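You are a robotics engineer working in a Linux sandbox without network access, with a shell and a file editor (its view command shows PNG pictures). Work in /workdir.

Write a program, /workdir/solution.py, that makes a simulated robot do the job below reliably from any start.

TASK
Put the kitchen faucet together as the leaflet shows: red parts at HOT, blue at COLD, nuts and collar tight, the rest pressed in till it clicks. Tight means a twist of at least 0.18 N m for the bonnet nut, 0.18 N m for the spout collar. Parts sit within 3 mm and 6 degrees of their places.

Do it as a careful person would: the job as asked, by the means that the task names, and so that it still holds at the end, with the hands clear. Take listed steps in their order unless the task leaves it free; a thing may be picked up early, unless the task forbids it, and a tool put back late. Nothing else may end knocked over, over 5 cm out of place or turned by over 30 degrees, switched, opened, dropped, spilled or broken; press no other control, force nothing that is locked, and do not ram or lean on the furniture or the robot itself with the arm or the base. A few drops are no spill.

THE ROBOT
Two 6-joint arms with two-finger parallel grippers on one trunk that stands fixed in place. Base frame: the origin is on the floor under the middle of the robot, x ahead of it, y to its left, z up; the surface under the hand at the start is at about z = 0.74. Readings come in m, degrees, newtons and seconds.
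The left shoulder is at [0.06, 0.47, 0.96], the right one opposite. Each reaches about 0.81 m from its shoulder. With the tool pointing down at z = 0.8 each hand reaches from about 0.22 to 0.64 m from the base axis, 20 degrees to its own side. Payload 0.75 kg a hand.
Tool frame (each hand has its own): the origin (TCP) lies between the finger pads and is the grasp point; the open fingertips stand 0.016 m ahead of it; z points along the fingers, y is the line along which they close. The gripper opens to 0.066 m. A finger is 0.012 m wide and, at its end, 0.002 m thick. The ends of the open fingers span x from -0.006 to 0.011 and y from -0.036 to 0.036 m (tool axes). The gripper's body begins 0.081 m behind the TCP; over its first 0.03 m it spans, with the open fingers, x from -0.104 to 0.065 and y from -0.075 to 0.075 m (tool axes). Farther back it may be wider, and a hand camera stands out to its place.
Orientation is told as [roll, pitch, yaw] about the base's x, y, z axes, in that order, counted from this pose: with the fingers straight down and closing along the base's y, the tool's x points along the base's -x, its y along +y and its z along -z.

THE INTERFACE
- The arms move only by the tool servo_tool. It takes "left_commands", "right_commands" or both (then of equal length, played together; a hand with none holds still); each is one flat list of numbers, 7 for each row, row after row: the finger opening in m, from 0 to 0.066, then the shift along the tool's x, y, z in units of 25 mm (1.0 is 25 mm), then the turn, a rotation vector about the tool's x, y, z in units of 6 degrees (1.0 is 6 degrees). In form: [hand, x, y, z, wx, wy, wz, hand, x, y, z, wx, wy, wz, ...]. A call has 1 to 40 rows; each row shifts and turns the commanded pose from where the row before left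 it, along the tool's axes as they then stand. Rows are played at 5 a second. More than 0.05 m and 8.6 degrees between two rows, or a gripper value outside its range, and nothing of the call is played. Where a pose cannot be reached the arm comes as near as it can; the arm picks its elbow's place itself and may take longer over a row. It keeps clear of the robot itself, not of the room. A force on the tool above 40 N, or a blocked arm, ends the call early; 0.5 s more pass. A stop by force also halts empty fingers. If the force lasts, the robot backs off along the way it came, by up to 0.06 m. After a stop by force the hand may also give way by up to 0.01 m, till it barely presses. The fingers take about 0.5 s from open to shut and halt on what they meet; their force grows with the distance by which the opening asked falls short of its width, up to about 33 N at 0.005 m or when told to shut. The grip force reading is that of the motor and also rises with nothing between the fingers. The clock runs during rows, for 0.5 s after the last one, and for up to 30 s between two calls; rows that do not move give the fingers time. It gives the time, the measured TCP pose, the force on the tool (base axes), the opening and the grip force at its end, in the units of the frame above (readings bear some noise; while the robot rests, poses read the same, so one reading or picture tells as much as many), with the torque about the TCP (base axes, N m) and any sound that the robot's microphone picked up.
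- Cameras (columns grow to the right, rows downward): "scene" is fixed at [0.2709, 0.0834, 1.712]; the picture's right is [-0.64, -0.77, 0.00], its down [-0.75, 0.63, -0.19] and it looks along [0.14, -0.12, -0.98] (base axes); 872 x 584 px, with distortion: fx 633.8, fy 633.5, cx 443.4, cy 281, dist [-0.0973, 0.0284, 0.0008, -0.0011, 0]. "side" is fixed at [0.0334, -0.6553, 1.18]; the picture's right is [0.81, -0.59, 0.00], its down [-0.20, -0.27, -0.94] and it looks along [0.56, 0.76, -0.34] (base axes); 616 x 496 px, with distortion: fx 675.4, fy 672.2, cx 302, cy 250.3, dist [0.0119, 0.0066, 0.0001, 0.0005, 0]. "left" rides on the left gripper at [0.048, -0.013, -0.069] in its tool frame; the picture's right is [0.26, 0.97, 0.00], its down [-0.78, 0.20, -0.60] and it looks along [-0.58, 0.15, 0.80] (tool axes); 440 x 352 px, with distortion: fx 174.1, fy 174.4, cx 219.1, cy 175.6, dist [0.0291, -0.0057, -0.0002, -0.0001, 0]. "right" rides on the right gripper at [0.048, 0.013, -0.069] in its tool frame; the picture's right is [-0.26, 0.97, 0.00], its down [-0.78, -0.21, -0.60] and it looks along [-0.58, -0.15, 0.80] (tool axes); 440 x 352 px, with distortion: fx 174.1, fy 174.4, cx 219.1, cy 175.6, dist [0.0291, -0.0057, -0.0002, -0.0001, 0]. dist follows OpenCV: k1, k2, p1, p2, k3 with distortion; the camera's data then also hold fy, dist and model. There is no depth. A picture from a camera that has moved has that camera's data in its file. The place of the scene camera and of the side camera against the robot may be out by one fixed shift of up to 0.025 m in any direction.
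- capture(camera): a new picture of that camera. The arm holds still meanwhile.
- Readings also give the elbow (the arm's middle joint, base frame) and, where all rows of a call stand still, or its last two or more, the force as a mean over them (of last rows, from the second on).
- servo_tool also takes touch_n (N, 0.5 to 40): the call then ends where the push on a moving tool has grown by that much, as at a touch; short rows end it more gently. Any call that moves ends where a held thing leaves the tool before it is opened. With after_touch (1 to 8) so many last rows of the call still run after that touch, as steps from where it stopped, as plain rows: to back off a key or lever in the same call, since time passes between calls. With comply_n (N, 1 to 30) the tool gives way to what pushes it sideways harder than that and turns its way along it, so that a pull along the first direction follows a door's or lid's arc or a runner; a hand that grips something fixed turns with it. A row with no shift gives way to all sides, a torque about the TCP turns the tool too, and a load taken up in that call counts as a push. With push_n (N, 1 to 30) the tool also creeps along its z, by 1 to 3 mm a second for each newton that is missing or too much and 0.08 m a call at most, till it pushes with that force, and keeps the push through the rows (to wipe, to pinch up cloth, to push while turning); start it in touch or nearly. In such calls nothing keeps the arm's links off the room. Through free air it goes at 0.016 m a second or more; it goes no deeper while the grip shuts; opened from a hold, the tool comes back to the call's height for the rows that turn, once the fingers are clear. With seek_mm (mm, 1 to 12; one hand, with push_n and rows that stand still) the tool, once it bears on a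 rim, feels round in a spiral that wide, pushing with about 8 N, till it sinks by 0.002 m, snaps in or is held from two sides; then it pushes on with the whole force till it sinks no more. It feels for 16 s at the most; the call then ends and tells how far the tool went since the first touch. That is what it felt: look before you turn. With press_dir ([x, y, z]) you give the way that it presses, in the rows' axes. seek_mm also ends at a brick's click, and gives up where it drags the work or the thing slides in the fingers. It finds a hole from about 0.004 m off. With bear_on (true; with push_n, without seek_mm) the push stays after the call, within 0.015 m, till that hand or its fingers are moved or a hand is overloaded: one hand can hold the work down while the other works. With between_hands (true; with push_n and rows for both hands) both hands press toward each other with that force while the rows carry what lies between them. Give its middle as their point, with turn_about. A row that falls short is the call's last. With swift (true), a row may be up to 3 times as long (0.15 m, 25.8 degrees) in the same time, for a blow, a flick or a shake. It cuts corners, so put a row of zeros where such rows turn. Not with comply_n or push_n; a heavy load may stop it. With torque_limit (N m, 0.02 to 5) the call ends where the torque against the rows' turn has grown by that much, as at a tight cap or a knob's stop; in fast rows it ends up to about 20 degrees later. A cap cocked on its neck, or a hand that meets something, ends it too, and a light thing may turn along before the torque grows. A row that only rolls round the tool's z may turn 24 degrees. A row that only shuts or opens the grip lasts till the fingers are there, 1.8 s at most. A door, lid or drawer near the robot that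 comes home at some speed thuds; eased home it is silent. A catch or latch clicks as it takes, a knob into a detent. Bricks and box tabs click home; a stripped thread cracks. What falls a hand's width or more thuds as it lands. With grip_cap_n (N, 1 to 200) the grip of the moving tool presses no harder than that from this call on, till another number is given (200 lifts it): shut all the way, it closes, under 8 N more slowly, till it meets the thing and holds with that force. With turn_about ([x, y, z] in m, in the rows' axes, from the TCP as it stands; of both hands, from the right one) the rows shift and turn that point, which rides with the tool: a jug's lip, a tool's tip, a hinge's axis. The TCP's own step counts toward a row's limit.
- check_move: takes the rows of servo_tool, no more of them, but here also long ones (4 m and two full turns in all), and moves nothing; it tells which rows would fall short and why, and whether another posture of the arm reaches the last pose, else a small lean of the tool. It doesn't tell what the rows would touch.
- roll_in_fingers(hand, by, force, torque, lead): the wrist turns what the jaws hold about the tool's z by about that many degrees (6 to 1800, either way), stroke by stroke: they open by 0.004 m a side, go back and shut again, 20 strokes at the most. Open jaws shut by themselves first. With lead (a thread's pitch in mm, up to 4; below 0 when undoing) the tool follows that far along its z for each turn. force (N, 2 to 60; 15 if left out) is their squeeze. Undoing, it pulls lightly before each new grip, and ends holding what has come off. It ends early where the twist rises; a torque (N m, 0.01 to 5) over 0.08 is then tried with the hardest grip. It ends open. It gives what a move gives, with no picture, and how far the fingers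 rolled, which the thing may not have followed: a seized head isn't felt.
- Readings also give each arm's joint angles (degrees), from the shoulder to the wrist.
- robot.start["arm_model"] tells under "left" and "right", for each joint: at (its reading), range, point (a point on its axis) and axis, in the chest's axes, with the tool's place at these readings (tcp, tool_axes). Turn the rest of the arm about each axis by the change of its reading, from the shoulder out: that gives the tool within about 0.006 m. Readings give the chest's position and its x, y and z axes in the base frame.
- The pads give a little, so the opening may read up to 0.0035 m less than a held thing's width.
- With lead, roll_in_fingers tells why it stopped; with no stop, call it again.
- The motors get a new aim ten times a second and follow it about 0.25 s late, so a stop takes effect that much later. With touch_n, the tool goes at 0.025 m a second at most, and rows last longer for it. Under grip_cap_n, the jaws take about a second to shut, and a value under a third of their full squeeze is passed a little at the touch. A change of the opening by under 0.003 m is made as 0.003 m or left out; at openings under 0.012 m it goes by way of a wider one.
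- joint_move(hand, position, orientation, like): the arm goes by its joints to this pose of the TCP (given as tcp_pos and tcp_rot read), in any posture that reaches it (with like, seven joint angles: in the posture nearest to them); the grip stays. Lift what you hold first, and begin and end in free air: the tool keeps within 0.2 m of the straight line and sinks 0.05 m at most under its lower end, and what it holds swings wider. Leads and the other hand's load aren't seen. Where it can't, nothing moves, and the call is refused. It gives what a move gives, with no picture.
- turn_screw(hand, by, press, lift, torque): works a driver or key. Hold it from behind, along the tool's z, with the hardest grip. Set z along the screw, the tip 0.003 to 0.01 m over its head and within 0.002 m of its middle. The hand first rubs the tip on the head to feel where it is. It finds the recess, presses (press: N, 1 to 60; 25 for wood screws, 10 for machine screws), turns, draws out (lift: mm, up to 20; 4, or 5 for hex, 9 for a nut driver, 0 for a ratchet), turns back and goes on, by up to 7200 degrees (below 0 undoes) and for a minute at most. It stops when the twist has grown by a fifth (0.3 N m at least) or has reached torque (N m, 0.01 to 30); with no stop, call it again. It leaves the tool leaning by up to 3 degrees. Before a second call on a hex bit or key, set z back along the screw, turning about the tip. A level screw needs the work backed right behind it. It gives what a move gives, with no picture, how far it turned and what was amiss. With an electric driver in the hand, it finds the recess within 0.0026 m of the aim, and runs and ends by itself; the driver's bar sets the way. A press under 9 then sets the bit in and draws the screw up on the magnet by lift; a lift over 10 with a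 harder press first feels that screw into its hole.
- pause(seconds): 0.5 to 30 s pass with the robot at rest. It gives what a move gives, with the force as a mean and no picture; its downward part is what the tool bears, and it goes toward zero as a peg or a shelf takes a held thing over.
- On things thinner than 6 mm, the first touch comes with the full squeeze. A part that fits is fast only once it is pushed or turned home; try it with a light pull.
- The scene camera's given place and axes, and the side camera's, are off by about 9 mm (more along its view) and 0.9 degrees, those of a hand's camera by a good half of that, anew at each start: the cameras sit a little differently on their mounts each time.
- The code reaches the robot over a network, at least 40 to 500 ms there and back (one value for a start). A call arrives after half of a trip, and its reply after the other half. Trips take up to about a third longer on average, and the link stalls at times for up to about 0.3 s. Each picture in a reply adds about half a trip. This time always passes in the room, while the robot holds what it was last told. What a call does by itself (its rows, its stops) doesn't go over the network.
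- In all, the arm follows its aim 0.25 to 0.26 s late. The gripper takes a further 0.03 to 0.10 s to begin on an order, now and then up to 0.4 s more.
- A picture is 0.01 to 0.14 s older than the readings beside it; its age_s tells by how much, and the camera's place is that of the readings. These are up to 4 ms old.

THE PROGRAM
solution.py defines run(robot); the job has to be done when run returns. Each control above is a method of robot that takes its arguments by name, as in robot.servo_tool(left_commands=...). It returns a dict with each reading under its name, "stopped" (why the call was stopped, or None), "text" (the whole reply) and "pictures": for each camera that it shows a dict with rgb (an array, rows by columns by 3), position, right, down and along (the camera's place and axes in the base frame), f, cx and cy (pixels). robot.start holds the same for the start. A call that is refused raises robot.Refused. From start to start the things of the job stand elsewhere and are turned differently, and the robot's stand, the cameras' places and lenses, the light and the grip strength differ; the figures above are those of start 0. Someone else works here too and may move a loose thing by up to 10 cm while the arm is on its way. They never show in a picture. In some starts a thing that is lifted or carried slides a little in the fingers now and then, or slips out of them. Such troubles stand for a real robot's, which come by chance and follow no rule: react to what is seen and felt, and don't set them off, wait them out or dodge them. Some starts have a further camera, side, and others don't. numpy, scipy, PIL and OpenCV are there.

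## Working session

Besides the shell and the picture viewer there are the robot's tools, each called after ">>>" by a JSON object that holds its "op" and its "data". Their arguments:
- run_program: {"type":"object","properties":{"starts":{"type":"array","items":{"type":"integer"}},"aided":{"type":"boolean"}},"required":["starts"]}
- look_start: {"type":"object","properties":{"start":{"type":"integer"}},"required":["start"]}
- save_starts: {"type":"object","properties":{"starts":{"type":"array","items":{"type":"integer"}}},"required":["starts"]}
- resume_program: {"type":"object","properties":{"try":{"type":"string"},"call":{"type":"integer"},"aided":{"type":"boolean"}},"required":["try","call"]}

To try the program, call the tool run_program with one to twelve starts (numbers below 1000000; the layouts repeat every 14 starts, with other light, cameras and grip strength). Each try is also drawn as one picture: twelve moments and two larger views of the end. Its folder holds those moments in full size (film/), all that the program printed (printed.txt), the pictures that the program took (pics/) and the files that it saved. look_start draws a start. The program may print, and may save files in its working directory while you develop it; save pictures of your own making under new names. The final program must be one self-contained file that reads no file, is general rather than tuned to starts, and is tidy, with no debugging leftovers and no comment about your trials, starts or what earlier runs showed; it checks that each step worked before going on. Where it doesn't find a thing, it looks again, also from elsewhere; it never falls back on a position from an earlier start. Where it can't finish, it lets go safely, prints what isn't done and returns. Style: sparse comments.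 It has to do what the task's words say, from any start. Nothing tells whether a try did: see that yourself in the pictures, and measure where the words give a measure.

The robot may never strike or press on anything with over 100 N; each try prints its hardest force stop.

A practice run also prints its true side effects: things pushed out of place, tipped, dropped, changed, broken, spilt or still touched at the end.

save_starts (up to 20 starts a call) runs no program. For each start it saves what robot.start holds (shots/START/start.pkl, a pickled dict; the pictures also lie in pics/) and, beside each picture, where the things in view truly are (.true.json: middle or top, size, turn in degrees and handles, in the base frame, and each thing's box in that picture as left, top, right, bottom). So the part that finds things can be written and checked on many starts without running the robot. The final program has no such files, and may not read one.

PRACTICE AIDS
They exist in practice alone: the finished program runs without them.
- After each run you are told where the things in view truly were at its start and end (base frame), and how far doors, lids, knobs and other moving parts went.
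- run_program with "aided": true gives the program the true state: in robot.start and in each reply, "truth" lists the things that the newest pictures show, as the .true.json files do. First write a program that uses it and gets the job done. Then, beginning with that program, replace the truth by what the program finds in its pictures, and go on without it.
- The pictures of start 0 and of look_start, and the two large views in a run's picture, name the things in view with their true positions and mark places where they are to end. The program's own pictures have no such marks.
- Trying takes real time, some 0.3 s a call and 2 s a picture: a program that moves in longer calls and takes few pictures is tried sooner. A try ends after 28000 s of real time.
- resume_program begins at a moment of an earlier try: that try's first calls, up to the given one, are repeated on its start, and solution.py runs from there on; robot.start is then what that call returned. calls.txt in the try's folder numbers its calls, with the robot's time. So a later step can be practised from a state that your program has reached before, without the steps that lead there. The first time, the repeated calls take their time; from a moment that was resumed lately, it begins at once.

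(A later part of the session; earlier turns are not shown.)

```bash
cd /workdir && cat src/f_job.py | head -400
```

```text
# ---------------------------------------------------------------- the job

class Recipe:
    """How a part is taken and fitted, in mm: the grip's height over its foot, the fingers' opening and the widths that they
    may close to; the foot's height over the port where it hovers, at the rims it has to pass, at rest and at home.
    The force, in N, is the hardest that it's pressed with."""

    def __init__(self, grip, opening, widths, hover, rims, rest, home, finish, force, leans=(0, 10, 20, 28, 35, 42)):
        self.grip, self.opening, self.hover, self.rest, self.home = np.array([grip, opening, hover, rest, home]) * MM
        self.widths, self.rims = np.array(widths) * MM, np.array(rims) * MM
        self.finish, self.force, self.leans = finish, force, np.array(leans) * DEG

    def holds(self, width):
        return self.widths[0] < width < self.widths[1]

    def grasp(self, azimuth, lean):
        """The tool's pose in the part's frame."""
        return hand_pose(self.grip * UP, azimuth, lean) @ pose(-PAD)

    def seat(self, port):
        return port + (PORT_TOP + self.home) * UP


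RECIPES = {
    BUSHING: Recipe(27, 42, (22.5, 28), 3, [0], -17, -20, "push", 28),
    **dict.fromkeys((RED_CARTRIDGE, BLUE_CARTRIDGE), Recipe(37.5, 38, (12, 17.5), 3, [0], -24, -25, "push", 20)),
    COLLAR: Recipe(16, 56, (35, 42), 12, [9, 0], -5.5, -10.3, "screw", 4),
    NUT: Recipe(11, 54, (32, 38.5), 6, [0], -5, -10, "screw", 4),
    SPOUT: Recipe(85, 45, (14.5, 19), 20, [15], -23, -26, "click", 40, (45, 50, 55)),
    HANDLE: Recipe(25, 42, (19, 34), 34, [31], 17, 14.7, "click", 40),
    **dict.fromkeys((RED_BUTTON, BLUE_BUTTON), Recipe(13.3, 34, (14, 19), 50, [], 46, 42.3, "click", 28))}
STEPS = [(BUSHING, MIDDLE), (RED_CARTRIDGE, HOT), (BLUE_CARTRIDGE, COLD), (COLLAR, MIDDLE), (NUT, HOT), (NUT, COLD),
         (SPOUT, MIDDLE), (HANDLE, HOT), (HANDLE, COLD), (RED_BUTTON, HOT), (BLUE_BUTTON, COLD)]
# The left hand's x, y, z, azimuth and lean; the right hand's are their mirror images.
VIEWS = [(-.13, .11, 1.04, -15, 5), (-.06, .2, 1.03, -90, 0), (-.08, .14, 1.03, 50, 0), (-.21, .17, .94, -10, 0),
         (-.19, .05, .92, -80, 0), (-.17, .04, .93, 30, 0), (-.06, .07, .93, -40, 10), (0, .03, .92, -50, 30)]
PARK, WATCH = (-.25, .3, 1.02, 0, 0), (-.21, .08, 1.08, -20, 15)
ROUND_ABOUT = np.arange(-180, 180, 15) * DEG
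ROLLED_OVER = np.array([-25, -30, -35, -40]) * DEG  # leans that reach under the spout
TIGHT, PITCH = .3, .005 / (1050 * DEG)


def station(arm, x, y, z, azimuth, lean):
    return hand_pose([x, arm.sign * y, z], arm.sign * azimuth * DEG, lean * DEG)


def raised(T, by):
    return pose(by * UP) @ T


def backed(T, by):
    return T @ pose(-by * UP)


def approach(shape, T):
    """The tool's pose before a grasp, with the fingertips over the part."""
    return backed(T, min(shape.height - RECIPES[shape].grip + .026, .05) / -T[2, 2])


def squared(shape, grasp):
    """A grasp with a round part's frame spun so that the fingers point toward its x."""
    return grasp if shape.period else upright(0, -bearing(grasp[:3, 2])) @ grasp


def pivot(arm):
    """The pads in the held part's frame, with z along the line on which they close."""
    return inv(arm.gripped) @ pose(PAD, expm([np.pi / 2, 0, 0]))


def regain(arm, views):
    """Finds the held spout by its outline when it has slid so far that its O-ring is out of sight."""
    pads = pivot(arm)
    cov = adjoint(pads) @ spread([2, 2, .3], [.6, .6, 3]) @ adjoint(pads).T + spread(.01, [.01, .01, 3])
    swivels = pads @ lattice([0], [0], [0], span(12 * DEG, 3 * DEG)) @ inv(pads)
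    drops = lattice([0], span(.003, .003), np.arange(.008, -.061, -.004), span(12 * DEG, 4 * DEG))
    moves = (swivels[:, None] @ drops).reshape(-1, 4, 4)
    slid = search(views, BARE_SPOUT, arm.gripped, cov, moves, 30, 1, (4, 3, 2, 1.5, 1.5), 200)
    if slid.score > 1.1 * Fit(views, BARE_SPOUT, arm.held, cov).score:
        arm.held = arm.gripped = slid.T


def refit(arm, views, model):
    """Fits the held part anew. Only clear evidence counts for its having swivelled or sunk between the pads."""
    shape, grip = arm.thing.shape, RECIPES[arm.thing.shape].grip
    pads, long = pivot(arm), shape.height > .016
    spin = spread(.01, [.01, .01, .01 if len(views) > 1 else 2])
    cov = lambda deg: adjoint(pads) @ spread([1.5, 1.5, .3], [.6, .6, deg]) @ adjoint(pads).T + spin
    swivels = pads @ lattice(*[span(.006, .002)] * 2, [0], span(20 * DEG * long, 4 * DEG)) @ inv(pads)
    drops = lattice([0], [0], [0] if shape is SPOUT else np.arange(0, grip - shape.height, -.004), [0])
    fit = Fit(views, model, arm.gripped, cov(.7))
    slid = search(views, model, arm.gripped, cov(3 if long else 1), (swivels[:, None] @ drops).reshape(-1, 4, 4), 5)
    sideways = norm(apply(inv(slid.T) @ arm.gripped, grip * UP)[:2])
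    if slid.score > (1.2 + .12 * sideways / MM) * fit.score + 2:
        fit, arm.gripped = slid, slid.T
    arm.held = fit.T


class Descent:
    """A held part that goes straight down toward a pose, with heights counted from there."""

    def __init__(self, arm, T):
        self.arm, self.T = arm, T

    def at(self, z):
        return raised(self.T, z) @ inv(self.arm.held)

    @property
    def foot(self):
        return self.arm.held[:3, 3]

    @property
    def level(self):
        return apply(self.arm.tool, self.foot)[2] - self.T[2, 3]

    def push(self, z, force=0):
        self.arm.move(self.at(z), .004, load=-force * UP, tip=self.foot)

    def enter(self, rim, rest):
        """Takes the foot past a rim, feeling for the hole if it catches."""
        caught = lambda: self.level > max(rim - .0035, (rim + rest) / 2)
        self.push(max(rim - .005, rest))
        if caught():
            self.push(self.level, 3)
        if caught():
            self.arm.seek()
        return not caught()

    def nestle(self):
        """Feels for a shallow hole, and goes on from the pose in which the part found it."""
        self.arm.seek()
        self.T = raised(self.arm.tool @ self.arm.held, -self.level)

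    def press(self, recipe, most):
        """Presses the part on, harder and harder, and tells whether it got to where it should."""
        depth = self.level
        with contextlib.suppress(Trouble):
            for force in range(4, most + 1, 4):
                if self.arm.sounds or recipe.finish == "push" and force > 18 and depth < recipe.home + MM:
                    break
                self.push(min(self.level, recipe.rest), force)
                depth = self.level
            self.push(depth)
        if recipe.finish == "click":
            return bool(self.arm.sounds)
        return depth < (recipe.rest if recipe.finish == "screw" else recipe.home) + .003


class Job:
    def __init__(self, robot):
        self.robot, self.arms, self.room = robot, [Arm(robot, side) for side in ("left", "right")], Room()
        self.arm, self.done, self.surveys, self.faults = None, 0, 0, (Trouble, robot.Refused)

    def begin(self):
        for arm in self.arms:
            arm.fold()
            arm.jump(arm.inverse(station(arm, *PARK)))
        self.persist("finding the faucet", self.survey)

    def persist(self, name, action, *args):
        """Tries an action anew after each trouble, looking round first if a thing has gone astray."""
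        astray = False
        for _ in range(10):
            try:
                if astray or any(t.state == LOST for t in self.room.things):
                    self.survey()
                    astray = False
                return action(*args)
            except self.faults as trouble:
                print(f"{name}: {trouble}")
                astray |= isinstance(trouble, Lost)
                for arm in self.arms:
                    with contextlib.suppress(*self.faults):
                        self.back_out(arm)
        raise Trouble(f"{name}: given up")

    def build(self, shape, port):
        thing = next((t for t in self.room.things if t.shape is shape and t.state == SEATED and t.on(port)), None)
        if not thing:
            for arm in self.arms:
                if arm.thing and (arm.thing.shape is not shape or arm.thing.toppled or arm.thing.pinch):
                    self.put_aside(arm)
            self.arm = next((arm for arm in self.arms if arm.thing), None) or self.fetch(shape, port)
            thing = self.release(self.arm, port, self.insert(self.arm, port))
        self.finish(thing, port)

    def back_out(self, arm):
        """Gives up a part that has left the fingers, and takes the hand out of a tight spot."""
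        if arm.thing and arm.width < SHUT:
            thing, port = arm.thing, STEPS[self.done][1]
            thing.T = arm.tool @ arm.held
            if thing.on(port) and thing.p[2] < PORT_TOP + RECIPES[thing.shape].hover:
                self.release(arm, port)
            else:
                thing.state, arm.thing = LOST, None
        if arm.thing or self.room.gaps(apply(arm.tool, gripper_points(arm.width))).min() < .01:
            arm.failures.append(arm.tool)
            if not arm.thing:
                arm.grip(max(arm.opening, arm.width + .012))
            self.withdraw(arm)

    def withdraw(self, arm, by=.035):
        """Lifts a hand, or draws it back along its fingers if it's empty."""
        here = arm.tool
        inward = pose(-by / 4 * heading(arm.azimuth(here[:3, 3])))
        goals = [raised(here, by) if arm.thing else backed(here, by), inward @ raised(here, by), raised(here, by / 2)]
        goals.sort(key=lambda goal: self.room.gaps(apply(goal, GRIPPER_BODY)).min() < 0)
        for goal in [goal for goal in goals if arm.inverse(goal) is not None][:1]:
            arm.move(goal, .008, load=0)

    def other(self, arm):
        return self.arms[arm is self.arms[0]]

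    def go(self, arm, goal, opening=None):
        path = Roadmap(self.room, arm, arm.reach(goal), max(arm.width, opening or 0), self.other(arm)).find()
        if not path:
            arm.failures.append(goal)
            raise Trouble(f"no free way for the {arm.side} hand to {goal[:3, 3].round(3)}")
        arm.follow(path, opening=opening)

    def park(self, arm):
        if norm(arm.miss(station(arm, *PARK))[:3]) > .04:
            self.go(arm, station(arm, *PARK))

    def travel(self, arm, goal, opening=None):
        self.park(self.other(arm))
        self.go(arm, goal, opening)

    # Looking

    def look(self, arm):
        pic = arm.look()
        arm.register(pic, self.room.faucet)
        return pic

    def overhead(self):
        """The scene camera's picture, placed by the faucet in it, or None."""
        pic = Picture(self.robot.capture(camera="scene")["pictures"]["scene"])
        pic.T = pose(np.mean([arm.errors[:3] for arm in self.arms], 0)) @ self.arms[0].base @ pic.T
        fit = find_faucet(pic, self.room.faucet, spread(20, 1.2))
        if fit:
            pic.T = inv(fit.T) @ pic.T
            return pic

    def tour(self, arm, change):
        """Calibrates an arm on the faucet in a round of views, and returns their pictures."""
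        pics = []
        for goal in [station(arm, *(view + change)) for view in VIEWS]:
            if (arm.sightings or goal[2, 3] > 1) and self.room.strain(arm, [goal], gripper_points(OPEN + .02)) < 5:
                self.travel(arm, goal, None if arm.thing else OPEN)
                if not arm.finger_fit:
                    arm.find_fingers()
                pics.append(self.look(arm))
        if len(arm.sightings) < 3 or not arm.finger_fit:
            raise Trouble(f"the {arm.side} camera hasn't made out the faucet and its own fingers")
        for pic in reversed(pics):
            arm.register(pic, self.room.faucet)
        arm.calibrate()
        for pic in pics:
            pic.T = arm.camera_jacobian(pic.q)[0]
        return pics

    def survey(self):
        """Finds the loose things, each time from slightly different views, and from some more if one is missing."""
        pics = []
        for _ in range(2):
            turn, self.surveys = 2.4 * self.surveys, self.surveys + 1
            for arm in self.arms:
                pics += self.tour(arm, np.r_[.02 * heading(turn), 15 * np.sin(turn), 0] * (turn > 0))
            if self.room.take_stock(pics):
                break

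    def examine(self, thing):
        """Tells by close views from several sides how a thing lies that may have toppled."""
        pics, T = [], thing.place
        for lean, arm, turn in itertools.product((15, 35), sorted(self.arms, key=lambda a: -a.sign * thing.p[1]), (-70, 0, 70)):
            goal = backed(hand_pose(T[:3, 3], arm.azimuth(thing.p) + turn * DEG, lean * DEG), .085)
            if len(pics) < 3 and self.room.strain(arm, [goal], gripper_points(OPEN + .02)) < 8:
                self.travel(arm, goal, OPEN)
                pics.append(self.look(arm))
        if pics:
            fit, stance = self.room.likeliest(pics, thing.shape, T[:3, 3], thing)
            if fit.quality < .28:
                raise thing.lost()
            thing.lay(fit.T, stance)
        thing.doubtful = False

    def locate(self, arm, thing, wide=False):
        """Looks at a loose thing from close by. Tells whether it stands about as it was thought to."""
        pic, stance, T = self.look(arm), thing.stance, thing.place
        fits = [fit_upright([pic], stance, T)]
        if wide and thing.shape is not SPOUT and not thing.toppled:
            fits += [fit for fit, _ in sweep([pic], stance, T[:2, 3] + VICINITY, T[2, 3], 3)]
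        fit = max(fits, key=lambda f: f.score * (1.4 if f is fits[0] else not self.room.taken(thing.shape, f.T, thing)))
        if fit.quality < (.22 if thing.toppled else .3):
            raise thing.lost()
        yaw = yaw_of(inv(T) @ fit.T)
        turn = wrap(yaw, stance.period) if stance.period else 0
        thing.lay(fit.T @ upright(0, turn - yaw), stance)
        return norm((fit.T - T)[:3, 3]) < .008 and abs(turn) < 12 * DEG

    def inspect(self, arm, watcher=None):
        """Measures how the part sits in the fingers, and where the faucet is. The spout's turn takes views from afar."""
        shape, pic = arm.thing.shape, arm.look()
        if arm.width < SHUT:
            raise Trouble("it has left the fingers")
        behind = copy.deepcopy(pic)
        for hull in shape.hulls():
            behind.cover(apply(inv(arm.eye) @ arm.held, hull), 5)
        arm.register(behind, self.room.faucet)
        bare = shape is SPOUT and norm((arm.tool @ arm.held)[:3, 3] - RECIPES[SPOUT].seat(MIDDLE)) > .026
        slip = lambda: SPOUT.slip(pic, inv(arm.eye) @ arm.held)
        views, model = [(pic, arm.eye)], BARE_SPOUT if bare else STANCES[shape][0] if arm.thing.toppled else shape
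        if watcher:
            views += [(far, inv(arm.tool) @ far.T) for far in (self.look(watcher), self.overhead()) if far]
            if bare and slip() is None:
                regain(arm, views)
            moves = lattice([0], span(.004, .002), span(.006, .003), span(12 * DEG, 1.5 * DEG))
            turned = search(views[1:], model, arm.held, spread(2, [1.5, 1.5, 4]), moves, 12)
            arm.gripped = arm.gripped @ upright(0, yaw_of(inv(arm.gripped) @ turned.T))
        refit(arm, views, model)
        if bare:
            rise = pose((slip() or 0) * UP)
            arm.held, arm.gripped = arm.held @ rise, arm.gripped @ rise

    def check(self, arm, thing, port):
        """Tells how far over its home a part is seen to sit on a port, or None if it isn't there."""
        pic, recipe, crossed = self.look(arm), RECIPES[thing.shape], thing.shape is HANDLE
        model, cov = RAISED_HANDLE if crossed else thing.shape, spread([.4, .4, 3], [.5, .5, 4 if thing.shape.period else .01])
        moves = lattice([0], [0], np.arange(-.002, recipe.hover - recipe.home, .001), span(6 * DEG * crossed, 3 * DEG))
        homes = [upright(recipe.seat(port), thing.yaw + turn) for turn in span(45 * DEG * crossed, 15 * DEG)]
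        fit = max((search([(pic, pic.T)], model, home, cov, moves) for home in homes), key=lambda f: f.score)
        if fit.quality > .33:
            thing.T = fit.T @ upright(0, -np.pi / 2 * round(yaw_of(inv(thing.T) @ fit.T) / (np.pi / 2)))
            return fit.T[2, 3] - recipe.seat(port)[2]

    # Planning

    def berth(self, arm, thing, grasp, foot, stance=None):
        """The strain and the yaw of the easiest way to set a part on a port or, in some stance, on the table.

        A lying part is left across the arm's reach, where a roll of the wrist can right it."""
        yaws = np.arange(0, 2 * np.pi, thing.shape.period) if thing.shape.period and not stance else ROUND_ABOUT
        if stance and stance.tilt:
            yaws = yaws[abs(np.cos(yaws - arm.azimuth(foot))) < .5]
        ends = [(yaw, upright(foot, yaw) @ (stance or thing.shape).rest @ grasp) for yaw in yaws]
        return self.room.easiest(arm, thing, [(yaw, [T, raised(T, .05), backed(T, .03)]) for yaw, T in ends])

    def grasp(self, arm, thing, lean):
        """The strain and the pose of the easiest grasp at a lean."""
        shape, recipe = thing.shape, RECIPES[thing.shape]
        azimuths = np.radians([80] if shape is SPOUT else (45, 135, 225, 315)) if shape.period else ROUND_ABOUT
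        goals = [thing.T @ recipe.grasp(azimuth, lean) for azimuth in azimuths]
        strain, grasp = self.easiest_grasp(arm, thing, goals)
        return strain + 4 * (lean < 0), arm, grasp

    def easiest_grasp(self, arm, thing, goals):
        """The least strain among tool poses round a thing, and that pose in the thing's frame."""
        pads = apply(goals[0], PAD)
        lift = max(0, self.room.floor(thing.place[:3, 3]) + .009 - pads[2]) * thing.toppled
        goals = [raised(T, lift) for T in goals if T[2, 2] < -.4]
        return self.room.easiest(arm, thing, [(inv(thing.T) @ T, [T, approach(thing.shape, T), raised(T, .04)]) for T in goals])

    def plan(self, thing, foot, stance=None):
        """The strain, the arm and the grasp with which a thing is best taken to a port, or to the table."""
        best = np.inf, None, None
        for leans in (RECIPES[thing.shape].leans, ROLLED_OVER)[:2 if stance else 1]:
            options = [self.grasp(arm, thing, lean) for arm in self.arms for lean in leans if best[0] > 7]
            for strain, arm, grasp in sorted(options, key=first):
                if strain < best[0]:
                    best = min(best, (strain + self.berth(arm, thing, grasp, foot, stance)[0], arm, grasp), key=first)
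        return best

    def effort(self, thing, T, home, later):
        """The strain of taking a thing home from a pose, with some further things in the way."""
        before = self.room.things, thing.T
        self.room.things, thing.T = self.room.things + later, T
        strain = self.plan(thing, home)[0]
        self.room.things, thing.T = before
        return strain

    def relay(self, thing, home, later=()):
        """A plan to stand a thing where it's easier to take, if that's worth it."""
        best, plan = self.effort(thing, thing.T, home, list(later)), None
        for spot in self.room.clearings(thing, home[1]):
            if best < 7:
                break
            there, arm, grasp = self.plan(thing, spot, thing.shape)
            if there + 3 < best:
                T = upright(spot, self.berth(arm, thing, grasp, spot, thing.shape)[1])
                strain = there + 2 + self.effort(thing, T, home, list(later))
                if strain < best:
                    best, plan = strain, (arm, grasp, spot, thing.shape)
        return plan if best < np.inf or later else self.rescue(thing)

    def resting_place(self, arm, thing, grasp):
        """The strain, the place and the stance for putting a thing down, as upright as the grasp allows."""
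        best, grasp = (np.inf, thing.p, thing.shape), squared(thing.shape, grasp)
        for stance in dict.fromkeys([*STANCES.get(thing.shape, []), *BRINKS.get(thing.shape, []), thing.stance]):
```

```bash
cd /workdir && sed -n 400,750p src/f_job.py
```

```text
        for stance in dict.fromkeys([*STANCES.get(thing.shape, []), *BRINKS.get(thing.shape, []), thing.stance]):
            for spot in self.room.clearings(thing, arm.sign * .1)[:4] if 20 * stance.tilt < best[0] else []:
                idle = stance is thing.stance and stance.tilt and norm((spot - thing.p)[:2]) < .03
                strain = 20 * (stance.tilt + idle) + self.berth(arm, thing, grasp, spot, stance)[0]
                best = min(best, (strain, spot, stance), key=first)
        return best

    def best_move(self, thing, options):
        """The strain of the best of some grasps for moving a thing to a free place, and the plan."""
        best = np.inf, None
        for strain, arm, grasp in sorted(options, key=first):
            if strain < best[0]:
                there, *where = self.resting_place(arm, thing, grasp)
                best = min(best, (strain + there, (arm, grasp, *where)), key=first)
        return best

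    def righting(self, thing):
        """A plan to put a thing down in the open as upright as can be, or else turned to where it's easier to right."""
        leans = [lean for lean in span(170, 10) if thing.shape is not HANDLE or abs(abs(lean) - 90) >= 30]
        return self.best_move(thing, [self.grasp(arm, thing, lean * DEG) for arm in self.arms for lean in leans])[1]

    def rescue(self, thing):
        """A plan to get a thing out of a tight spot, by any grip across it with fingers that barely clear it."""
        P, best = apply(thing.T, thing.shape.points), (np.inf, None, None)
        middle, turns = apply(thing.T, thing.shape.height / 2 * UP), [upright(0, a) @ pose(-PAD) for a in span(90, 15) * DEG]
        for thing.pinch in (.024, .03, .038, .048):
            options = []
            for arm, turn, lean in itertools.product(self.arms, span(70, 35) * DEG, np.radians((0, 15, 30, 45))):
                goals = [hand_pose(middle, arm.azimuth(middle) + turn, lean) @ T for T in turns]
                goals = [T for T in goals if .002 < thing.pinch / 2 - abs((P - middle) @ T[:3, 1]).max() < .008]
                if goals:
                    strain, grasp = self.easiest_grasp(arm, thing, goals)
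                    options.append((strain, arm, grasp))
            best = min(best, (*self.best_move(thing, sorted(options, key=first)[:4]), thing.pinch), key=first)
        thing.pinch = best[2]
        return best[1]

    # Handling

    def choose(self, shape, port):
        loose = [t for t in self.room.things if t.shape is shape and t.state == LOOSE]
        if not loose:
            raise Lost(f"no {shape.name} in sight")
        return max(loose, key=lambda t: t.on(port) + t.p[1] * port[1])

    def stage(self, shape, port, later=()):
        """Moves a part across the table till a hand that can fit it can also take it."""
        for _ in range(8):
            thing = self.choose(shape, port)
            thing.pinch = None
            if thing.doubtful:
                self.examine(thing)
            if thing.toppled:
                plan = self.righting(thing) or self.rescue(thing)
            else:
                plan = shape is not SPOUT and self.relay(thing, RECIPES[shape].seat(port), later)
            if not plan:
                break
            self.shift(thing, *plan)
        return thing

    def fetch(self, shape, port):
        """Gets a part into a hand. What the spout will bar the way to is moved beforehand."""
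        if shape is SPOUT:
            for step in STEPS[self.done + 1:]:
                self.stage(*step, [Thing(SPOUT, upright(RECIPES[SPOUT].seat(port)))])
        for _ in range(4):
            thing = self.stage(shape, port)
            _, arm, grasp = self.plan(thing, RECIPES[shape].seat(port))
            if not arm:
                self.make_room(thing)
            elif self.pick(arm, thing, grasp):
                return arm
        raise Lost(f"couldn't get hold of the {shape.name}")

    def make_room(self, thing):
        """Moves a neighbour away from a thing that no hand can get at."""
        apart = lambda t: norm((t.place - thing.place)[:2, 3])
        for other in sorted((t for t in self.room.things if t.state == LOOSE and t.shape in STANCES), key=apart):
            if other is not thing and apart(other) < .08:
                plan = self.righting(other) or self.rescue(other)
                if plan:
                    return self.shift(other, *plan)
        raise Lost(f"the {thing.shape.name} is out of reach")

    def shift(self, thing, arm, grasp, spot, stance):
        if self.pick(arm, thing, grasp):
            self.set_down(arm, spot, stance)

    def pick(self, arm, thing, grasp):
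        """Takes a thing, unless it turns out to stand elsewhere."""
        shape, recipe = thing.shape, RECIPES[thing.shape]
        goal = lambda back=0.: backed(thing.T @ grasp, back)
        self.travel(arm, approach(shape, goal()), thing.opening)
        if not self.locate(arm, thing, True):
            return False
        for back, pace in ((.016, .012), (0, .006)):
            arm.move(goal(back), pace)
            arm.settle(goal(back), within=(.8 if back == 0 else 2) * MM)
            self.locate(arm, thing)
        arm.settle(goal(), within=MM, tries=2)
        with contextlib.suppress(Trouble):
            arm.grip(0, grip_cap_n=7)
        arm.grip(0, grip_cap_n=200)
        if not thing.fills(arm.width):
            arm.failures.append(goal())
            self.let_go(arm, recipe)
            raise thing.lost()
        arm.thing, arm.held, thing.state = thing, inv(arm.tool) @ thing.T, HELD
        arm.held[1, 3] -= apply(arm.held @ grasp, PAD)[1]
        arm.gripped = arm.held
        self.draw_out(arm, thing)
        start = arm.tool
        for lift in (.02, .04, .06, .115)[:4 if shape is SPOUT else 2]:
            arm.move(raised(start, lift), .008, load=0)
        self.inspect(arm)
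        return True

    def draw_out(self, arm, thing):
        """Slides a thing that has just been gripped from under the slab's edge."""
        middle = thing.place[:3, 3]
        edge = np.r_[np.clip(middle[:2], *SLAB_BOX[:, :2]), middle[2]]
        if middle[2] < SLAB - .02 and norm(middle - edge) > 0:
            away = (middle - edge) / norm(middle - edge)
            depth = .004 + ((edge - apply(thing.T, thing.shape.points)) @ away).max()
            if depth > 0:
                arm.move(pose(depth * away + 2 * MM * UP) @ arm.tool, .006, load=0)

    def let_go(self, arm, recipe):
        arm.grip(recipe.opening)
        arm.thing = None
        self.withdraw(arm, .03)

    def set_down(self, arm, spot, stance):
        thing = arm.thing
        if thing.toppled or stance.tilt:
            arm.held = arm.gripped = inv(squared(thing.shape, inv(arm.held)))
        if self.berth(arm, thing, inv(arm.held), spot, stance)[1] is None:
            _, spot, stance = self.resting_place(arm, thing, inv(arm.held))
        yaw = self.berth(arm, thing, inv(arm.held), spot, stance)[1]
        if yaw is None:
            raise Trouble(f"no room to put the {thing.shape.name} down")
        down = Descent(arm, upright(spot, yaw) @ stance.rest)
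        self.travel(arm, down.at(.03))
        self.inspect(arm)
        for z in (.008, .002):
            arm.move(down.at(z), .006)
            arm.settle(down.at(z), down.foot)
        down.push(-.002)
        T = arm.tool @ arm.held @ inv(stance.rest)
        thing.state, thing.doubtful, thing.pinch = LOOSE, bool(thing.toppled or thing.pinch or stance.tilt), None
        thing.lay(upright([*T[:2, 3], TABLE], yaw_of(T)), stance)
        self.let_go(arm, RECIPES[thing.shape])

    def put_aside(self, arm):
        if arm.thing.shape is SPOUT:
            return self.put_back(arm)
        self.set_down(arm, *self.resting_place(arm, arm.thing, inv(arm.held))[1:])

    def put_back(self, arm):
        """Stands the spout in its board again, as it would topple on the table."""
        board, rim = next(t for t in self.room.things if t.shape is SPOUT_BOARD), SPOUT_BOARD.box[1, 2] - HOLES[SPOUT][1][2]
        watcher = self.bring(Descent(arm, self.room.holes(SPOUT)[0]), rim)
        pic = self.look(watcher)
        board.T = Fit([(pic, pic.T)], SPOUT_BOARD, board.T, spread([9, 9, .3], [.3, .3, 8])).T
        down = Descent(arm, self.room.holes(SPOUT)[0])
        self.align(down, rim + .006, watcher)
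        if down.enter(rim - .003, 0):
            down.push(0)
        if down.level > .01:
            raise Trouble("the spout won't go back into its board")
        arm.thing.T, arm.thing.state = down.T, LOOSE
        self.let_go(arm, RECIPES[SPOUT])

    def bring(self, down, top):
        """Carries the held part over a place. For the spout, the other hand comes to watch, and is returned."""
        watcher = self.other(down.arm) if down.arm.thing.shape is SPOUT else None
        self.travel(down.arm, down.at(top + .018 + SLIDE * bool(watcher)))
        if watcher:
            self.go(watcher, station(watcher, *WATCH), OPEN)
        return watcher

    def release(self, arm, port, home=False):
        """Leaves the held part on a port."""
        thing, T = arm.thing, arm.tool @ arm.held
        thing.lay(upright(port + T[2, 3] * UP, yaw_of(T)), thing.shape)
        thing.state, thing.home = SEATED, home
        self.let_go(arm, RECIPES[thing.shape])
        return thing

    def finish(self, thing, port):
        """Tightens or presses a part that needs it and makes sure, if need be from a second view, that it's home."""
        recipe = RECIPES[thing.shape]
        if recipe.finish == "screw":
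            self.screw(thing, port)
        elif recipe.finish == "click" and not thing.home and thing.shape is not SPOUT:
            self.check(self.arm, thing, port)
            thing.home = thing.skew < 4 * DEG and self.tamp(thing, port)
        arm, rises = self.arm, []
        for back in (0, .03, .06):
            if back:
                self.go(arm, pose([-back / 2, 0, back / 2]) @ arm.tool)
            rise = self.check(arm, thing, port)
            if rise is not None and rise < .0028 and thing.skew < 6 * DEG and (thing.home or recipe.finish != "click"):
                thing.T, thing.state = upright(recipe.seat(port), thing.yaw), FITTED
                return
            rises += [] if rise is None else [rise]
        if not rises:
            raise thing.lost()
        thing.state = SEATED if recipe.finish == "screw" else LOOSE
        raise Trouble(f"the {thing.shape.name} isn't home")

    def insert(self, arm, port):
        """Seats the held part on a port, and tells whether it could also be pressed home."""
        shape, recipe = arm.thing.shape, RECIPES[arm.thing.shape]
        strain, yaw = self.berth(arm, arm.thing, inv(arm.held), recipe.seat(port))
        if strain == np.inf:
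            self.put_aside(arm)
            raise Trouble(f"the {shape.name} sits askew in the fingers")
        mouth = upright(port + PORT_TOP * UP, yaw)
        watcher = self.bring(Descent(arm, mouth), self.room.top(port) - PORT_TOP)
        for attempt in range(4):
            down = Descent(arm, mouth)
            self.align(down, recipe.hover, watcher)
            arm.sounds.clear()
            if all(down.enter(rim, recipe.rest) for rim in recipe.rims):
                down.push(recipe.rest)
                if watcher:
                    self.align(down, recipe.rest, watcher)
                if not len(recipe.rims) and not down.press(recipe, 8):
                    down.nestle()
                home = down.press(recipe, recipe.force)
                if home or not recipe.holds(arm.width) or attempt and down.level < recipe.rest + MM:
                    return home
            down.push(down.level)
            down.push(recipe.hover + .003)
        if shape in STANCES:
            thing = arm.thing
            self.put_aside(arm)
            thing.doubtful = True
        raise Trouble(f"the {shape.name} won't go in")

    def tamp(self, thing, port):
        """Presses a seated part home with the fingertips, which stand as they did when they let it go."""
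        arm, recipe = self.arm, RECIPES[thing.shape]
        up, tips = arm.held[:3, 2], finger_section(0, 1, 0) * [1, 0, 1]
        arm.held = pose(tips[(tips @ up).argmin()] - thing.shape.height * up, arm.held[:3, :3])
        down = Descent(arm, upright(port + PORT_TOP * UP, thing.yaw))
        self.travel(arm, down.at(recipe.rest + .015), .008)
        self.look(arm)
        arm.move(down.at(recipe.rest + .004), .004)
        arm.settle(down.at(recipe.rest + .004), down.foot)
        arm.sounds.clear()
        home = down.press(recipe, 36)
        down.push(recipe.rest + .005)
        self.let_go(arm, recipe)
        return home

    def align(self, down, z, watcher):
        arm = down.arm
        for i in range(4):
            self.inspect(arm, watcher)
            miss = arm.miss(down.at(z), down.foot)
            if i and norm(miss[:2]) < (.5 + .3 * i) * MM and abs(miss[2]) < 2 * MM and norm(miss[3:]) < 1.5 * DEG:
                return
            if norm(miss[:3]) > 4 * MM or norm(miss[3:]) > 3 * DEG:
                arm.move(down.at(z), .005)
            arm.settle(down.at(z), down.foot, .5 * MM)

    def strokes(self, thing, port):
        """The arm, the lean and the azimuths for the longest easy stroke round a port."""
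        recipe, options = RECIPES[thing.shape], []
        home, body = pose(recipe.seat(port)), gripper_points(recipe.opening)
        for arm, lean in itertools.product(self.arms, recipe.leans):
            azimuths = arm.azimuth(port) + np.arange(60, -61, -10) * DEG
            grasps = [home @ recipe.grasp(a, lean) for a in azimuths]
            strains = np.array([self.room.strain(arm, [T, backed(T, .03)], body, thing) for T in grasps])
            for i, j in itertools.combinations(range(len(azimuths)), 2):
                if j > i + 1:
                    stroke = np.linspace(azimuths[i], azimuths[j], (j - i + 3) // 2)
                    options.append((strains[i:j + 1].max() ** 1.5 + 20 / (j - i), arm, lean, stroke))
        strain, *best = min(options, key=first)
        if strain == np.inf:
            raise Trouble(f"no room to turn the {thing.shape.name}")
        return best

    def screw(self, thing, port):
        """Turns a nut down stroke by stroke, till it has twice held out against the grip."""
        recipe = RECIPES[thing.shape]
        arm, lean, azimuths = self.strokes(thing, port)
        at = lambda azimuth: pose(thing.p) @ recipe.grasp(azimuth, lean)
        steps = lambda a, b: np.linspace(a, b, 2 + int(abs(b - a) / (7.5 * DEG)))[1:]
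        arc = lambda a, b: [q for q in (arm.inverse(at(x)) for x in steps(a, b)) if q is not None]
        self.arm, turned, tight, twists = arm, 0., 0, []
        thing.T = upright(port + np.clip(thing.p[2], PORT_TOP + recipe.home, PORT_TOP + recipe.rest) * UP)
        self.travel(arm, backed(at(azimuths[0]), .03), recipe.opening)
        arm.move(at(azimuths[0]), .01)
        self.look(arm)
        while tight < 2:
            if turned > 2000 * DEG:
                raise Trouble(f"the {thing.shape.name} doesn't get tight")
            arm.settle(at(azimuths[0]), within=1.2 * MM, tries=2)
            arm.grip(0, grip_cap_n=21 if turned < 1300 * DEG else 200)
            if not recipe.holds(arm.width):
                arm.grip(recipe.opening)
                self.withdraw(arm)
                if self.check(arm, thing, port) is None:
                    raise thing.lost()
                raise Trouble(f"the fingers missed the {thing.shape.name}")
            for a, b in zip(azimuths, azimuths[1:]):
                arm.follow(arc(a, b), load=-3 * UP * (turned < 200 * DEG))
                twists.append(arm.torque[2])
                turned += a - b
                tight += int(np.clip((twists[-1] - np.clip(np.median(twists), .08, .2)) / TIGHT, 0, 2))
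                thing.T[2, 3] = max(thing.p[2] - PITCH * (a - b), PORT_TOP + recipe.home)
                if tight >= 2:
                    break
            arm.follow(arc(a, b)[-1:], load=0, opening=recipe.opening, rest=3)
            if tight < 2:
                arm.follow(arc(b, azimuths[0]))
        self.withdraw(arm, .03)

    def leave(self):
        """Puts down what a hand still holds and takes the hands clear."""
        for arm in self.arms * 3:
            try:
                if arm.thing:
                    self.put_aside(arm)
                self.park(arm)
            except self.faults as trouble:
                print(trouble)
                with contextlib.suppress(*self.faults):
                    self.back_out(arm)


def run(robot):
    job = Job(robot)
    try:
        job.begin()
        for step in STEPS:
            job.persist(step[0].name, job.build, *step)
            job.done += 1
    except job.faults as trouble:
        print(trouble)
    job.leave()
    left = [shape.name for shape, _ in STEPS[job.done:]]
    print("Not fitted: " + ", ".join(left) if left else "The faucet is together.")
```

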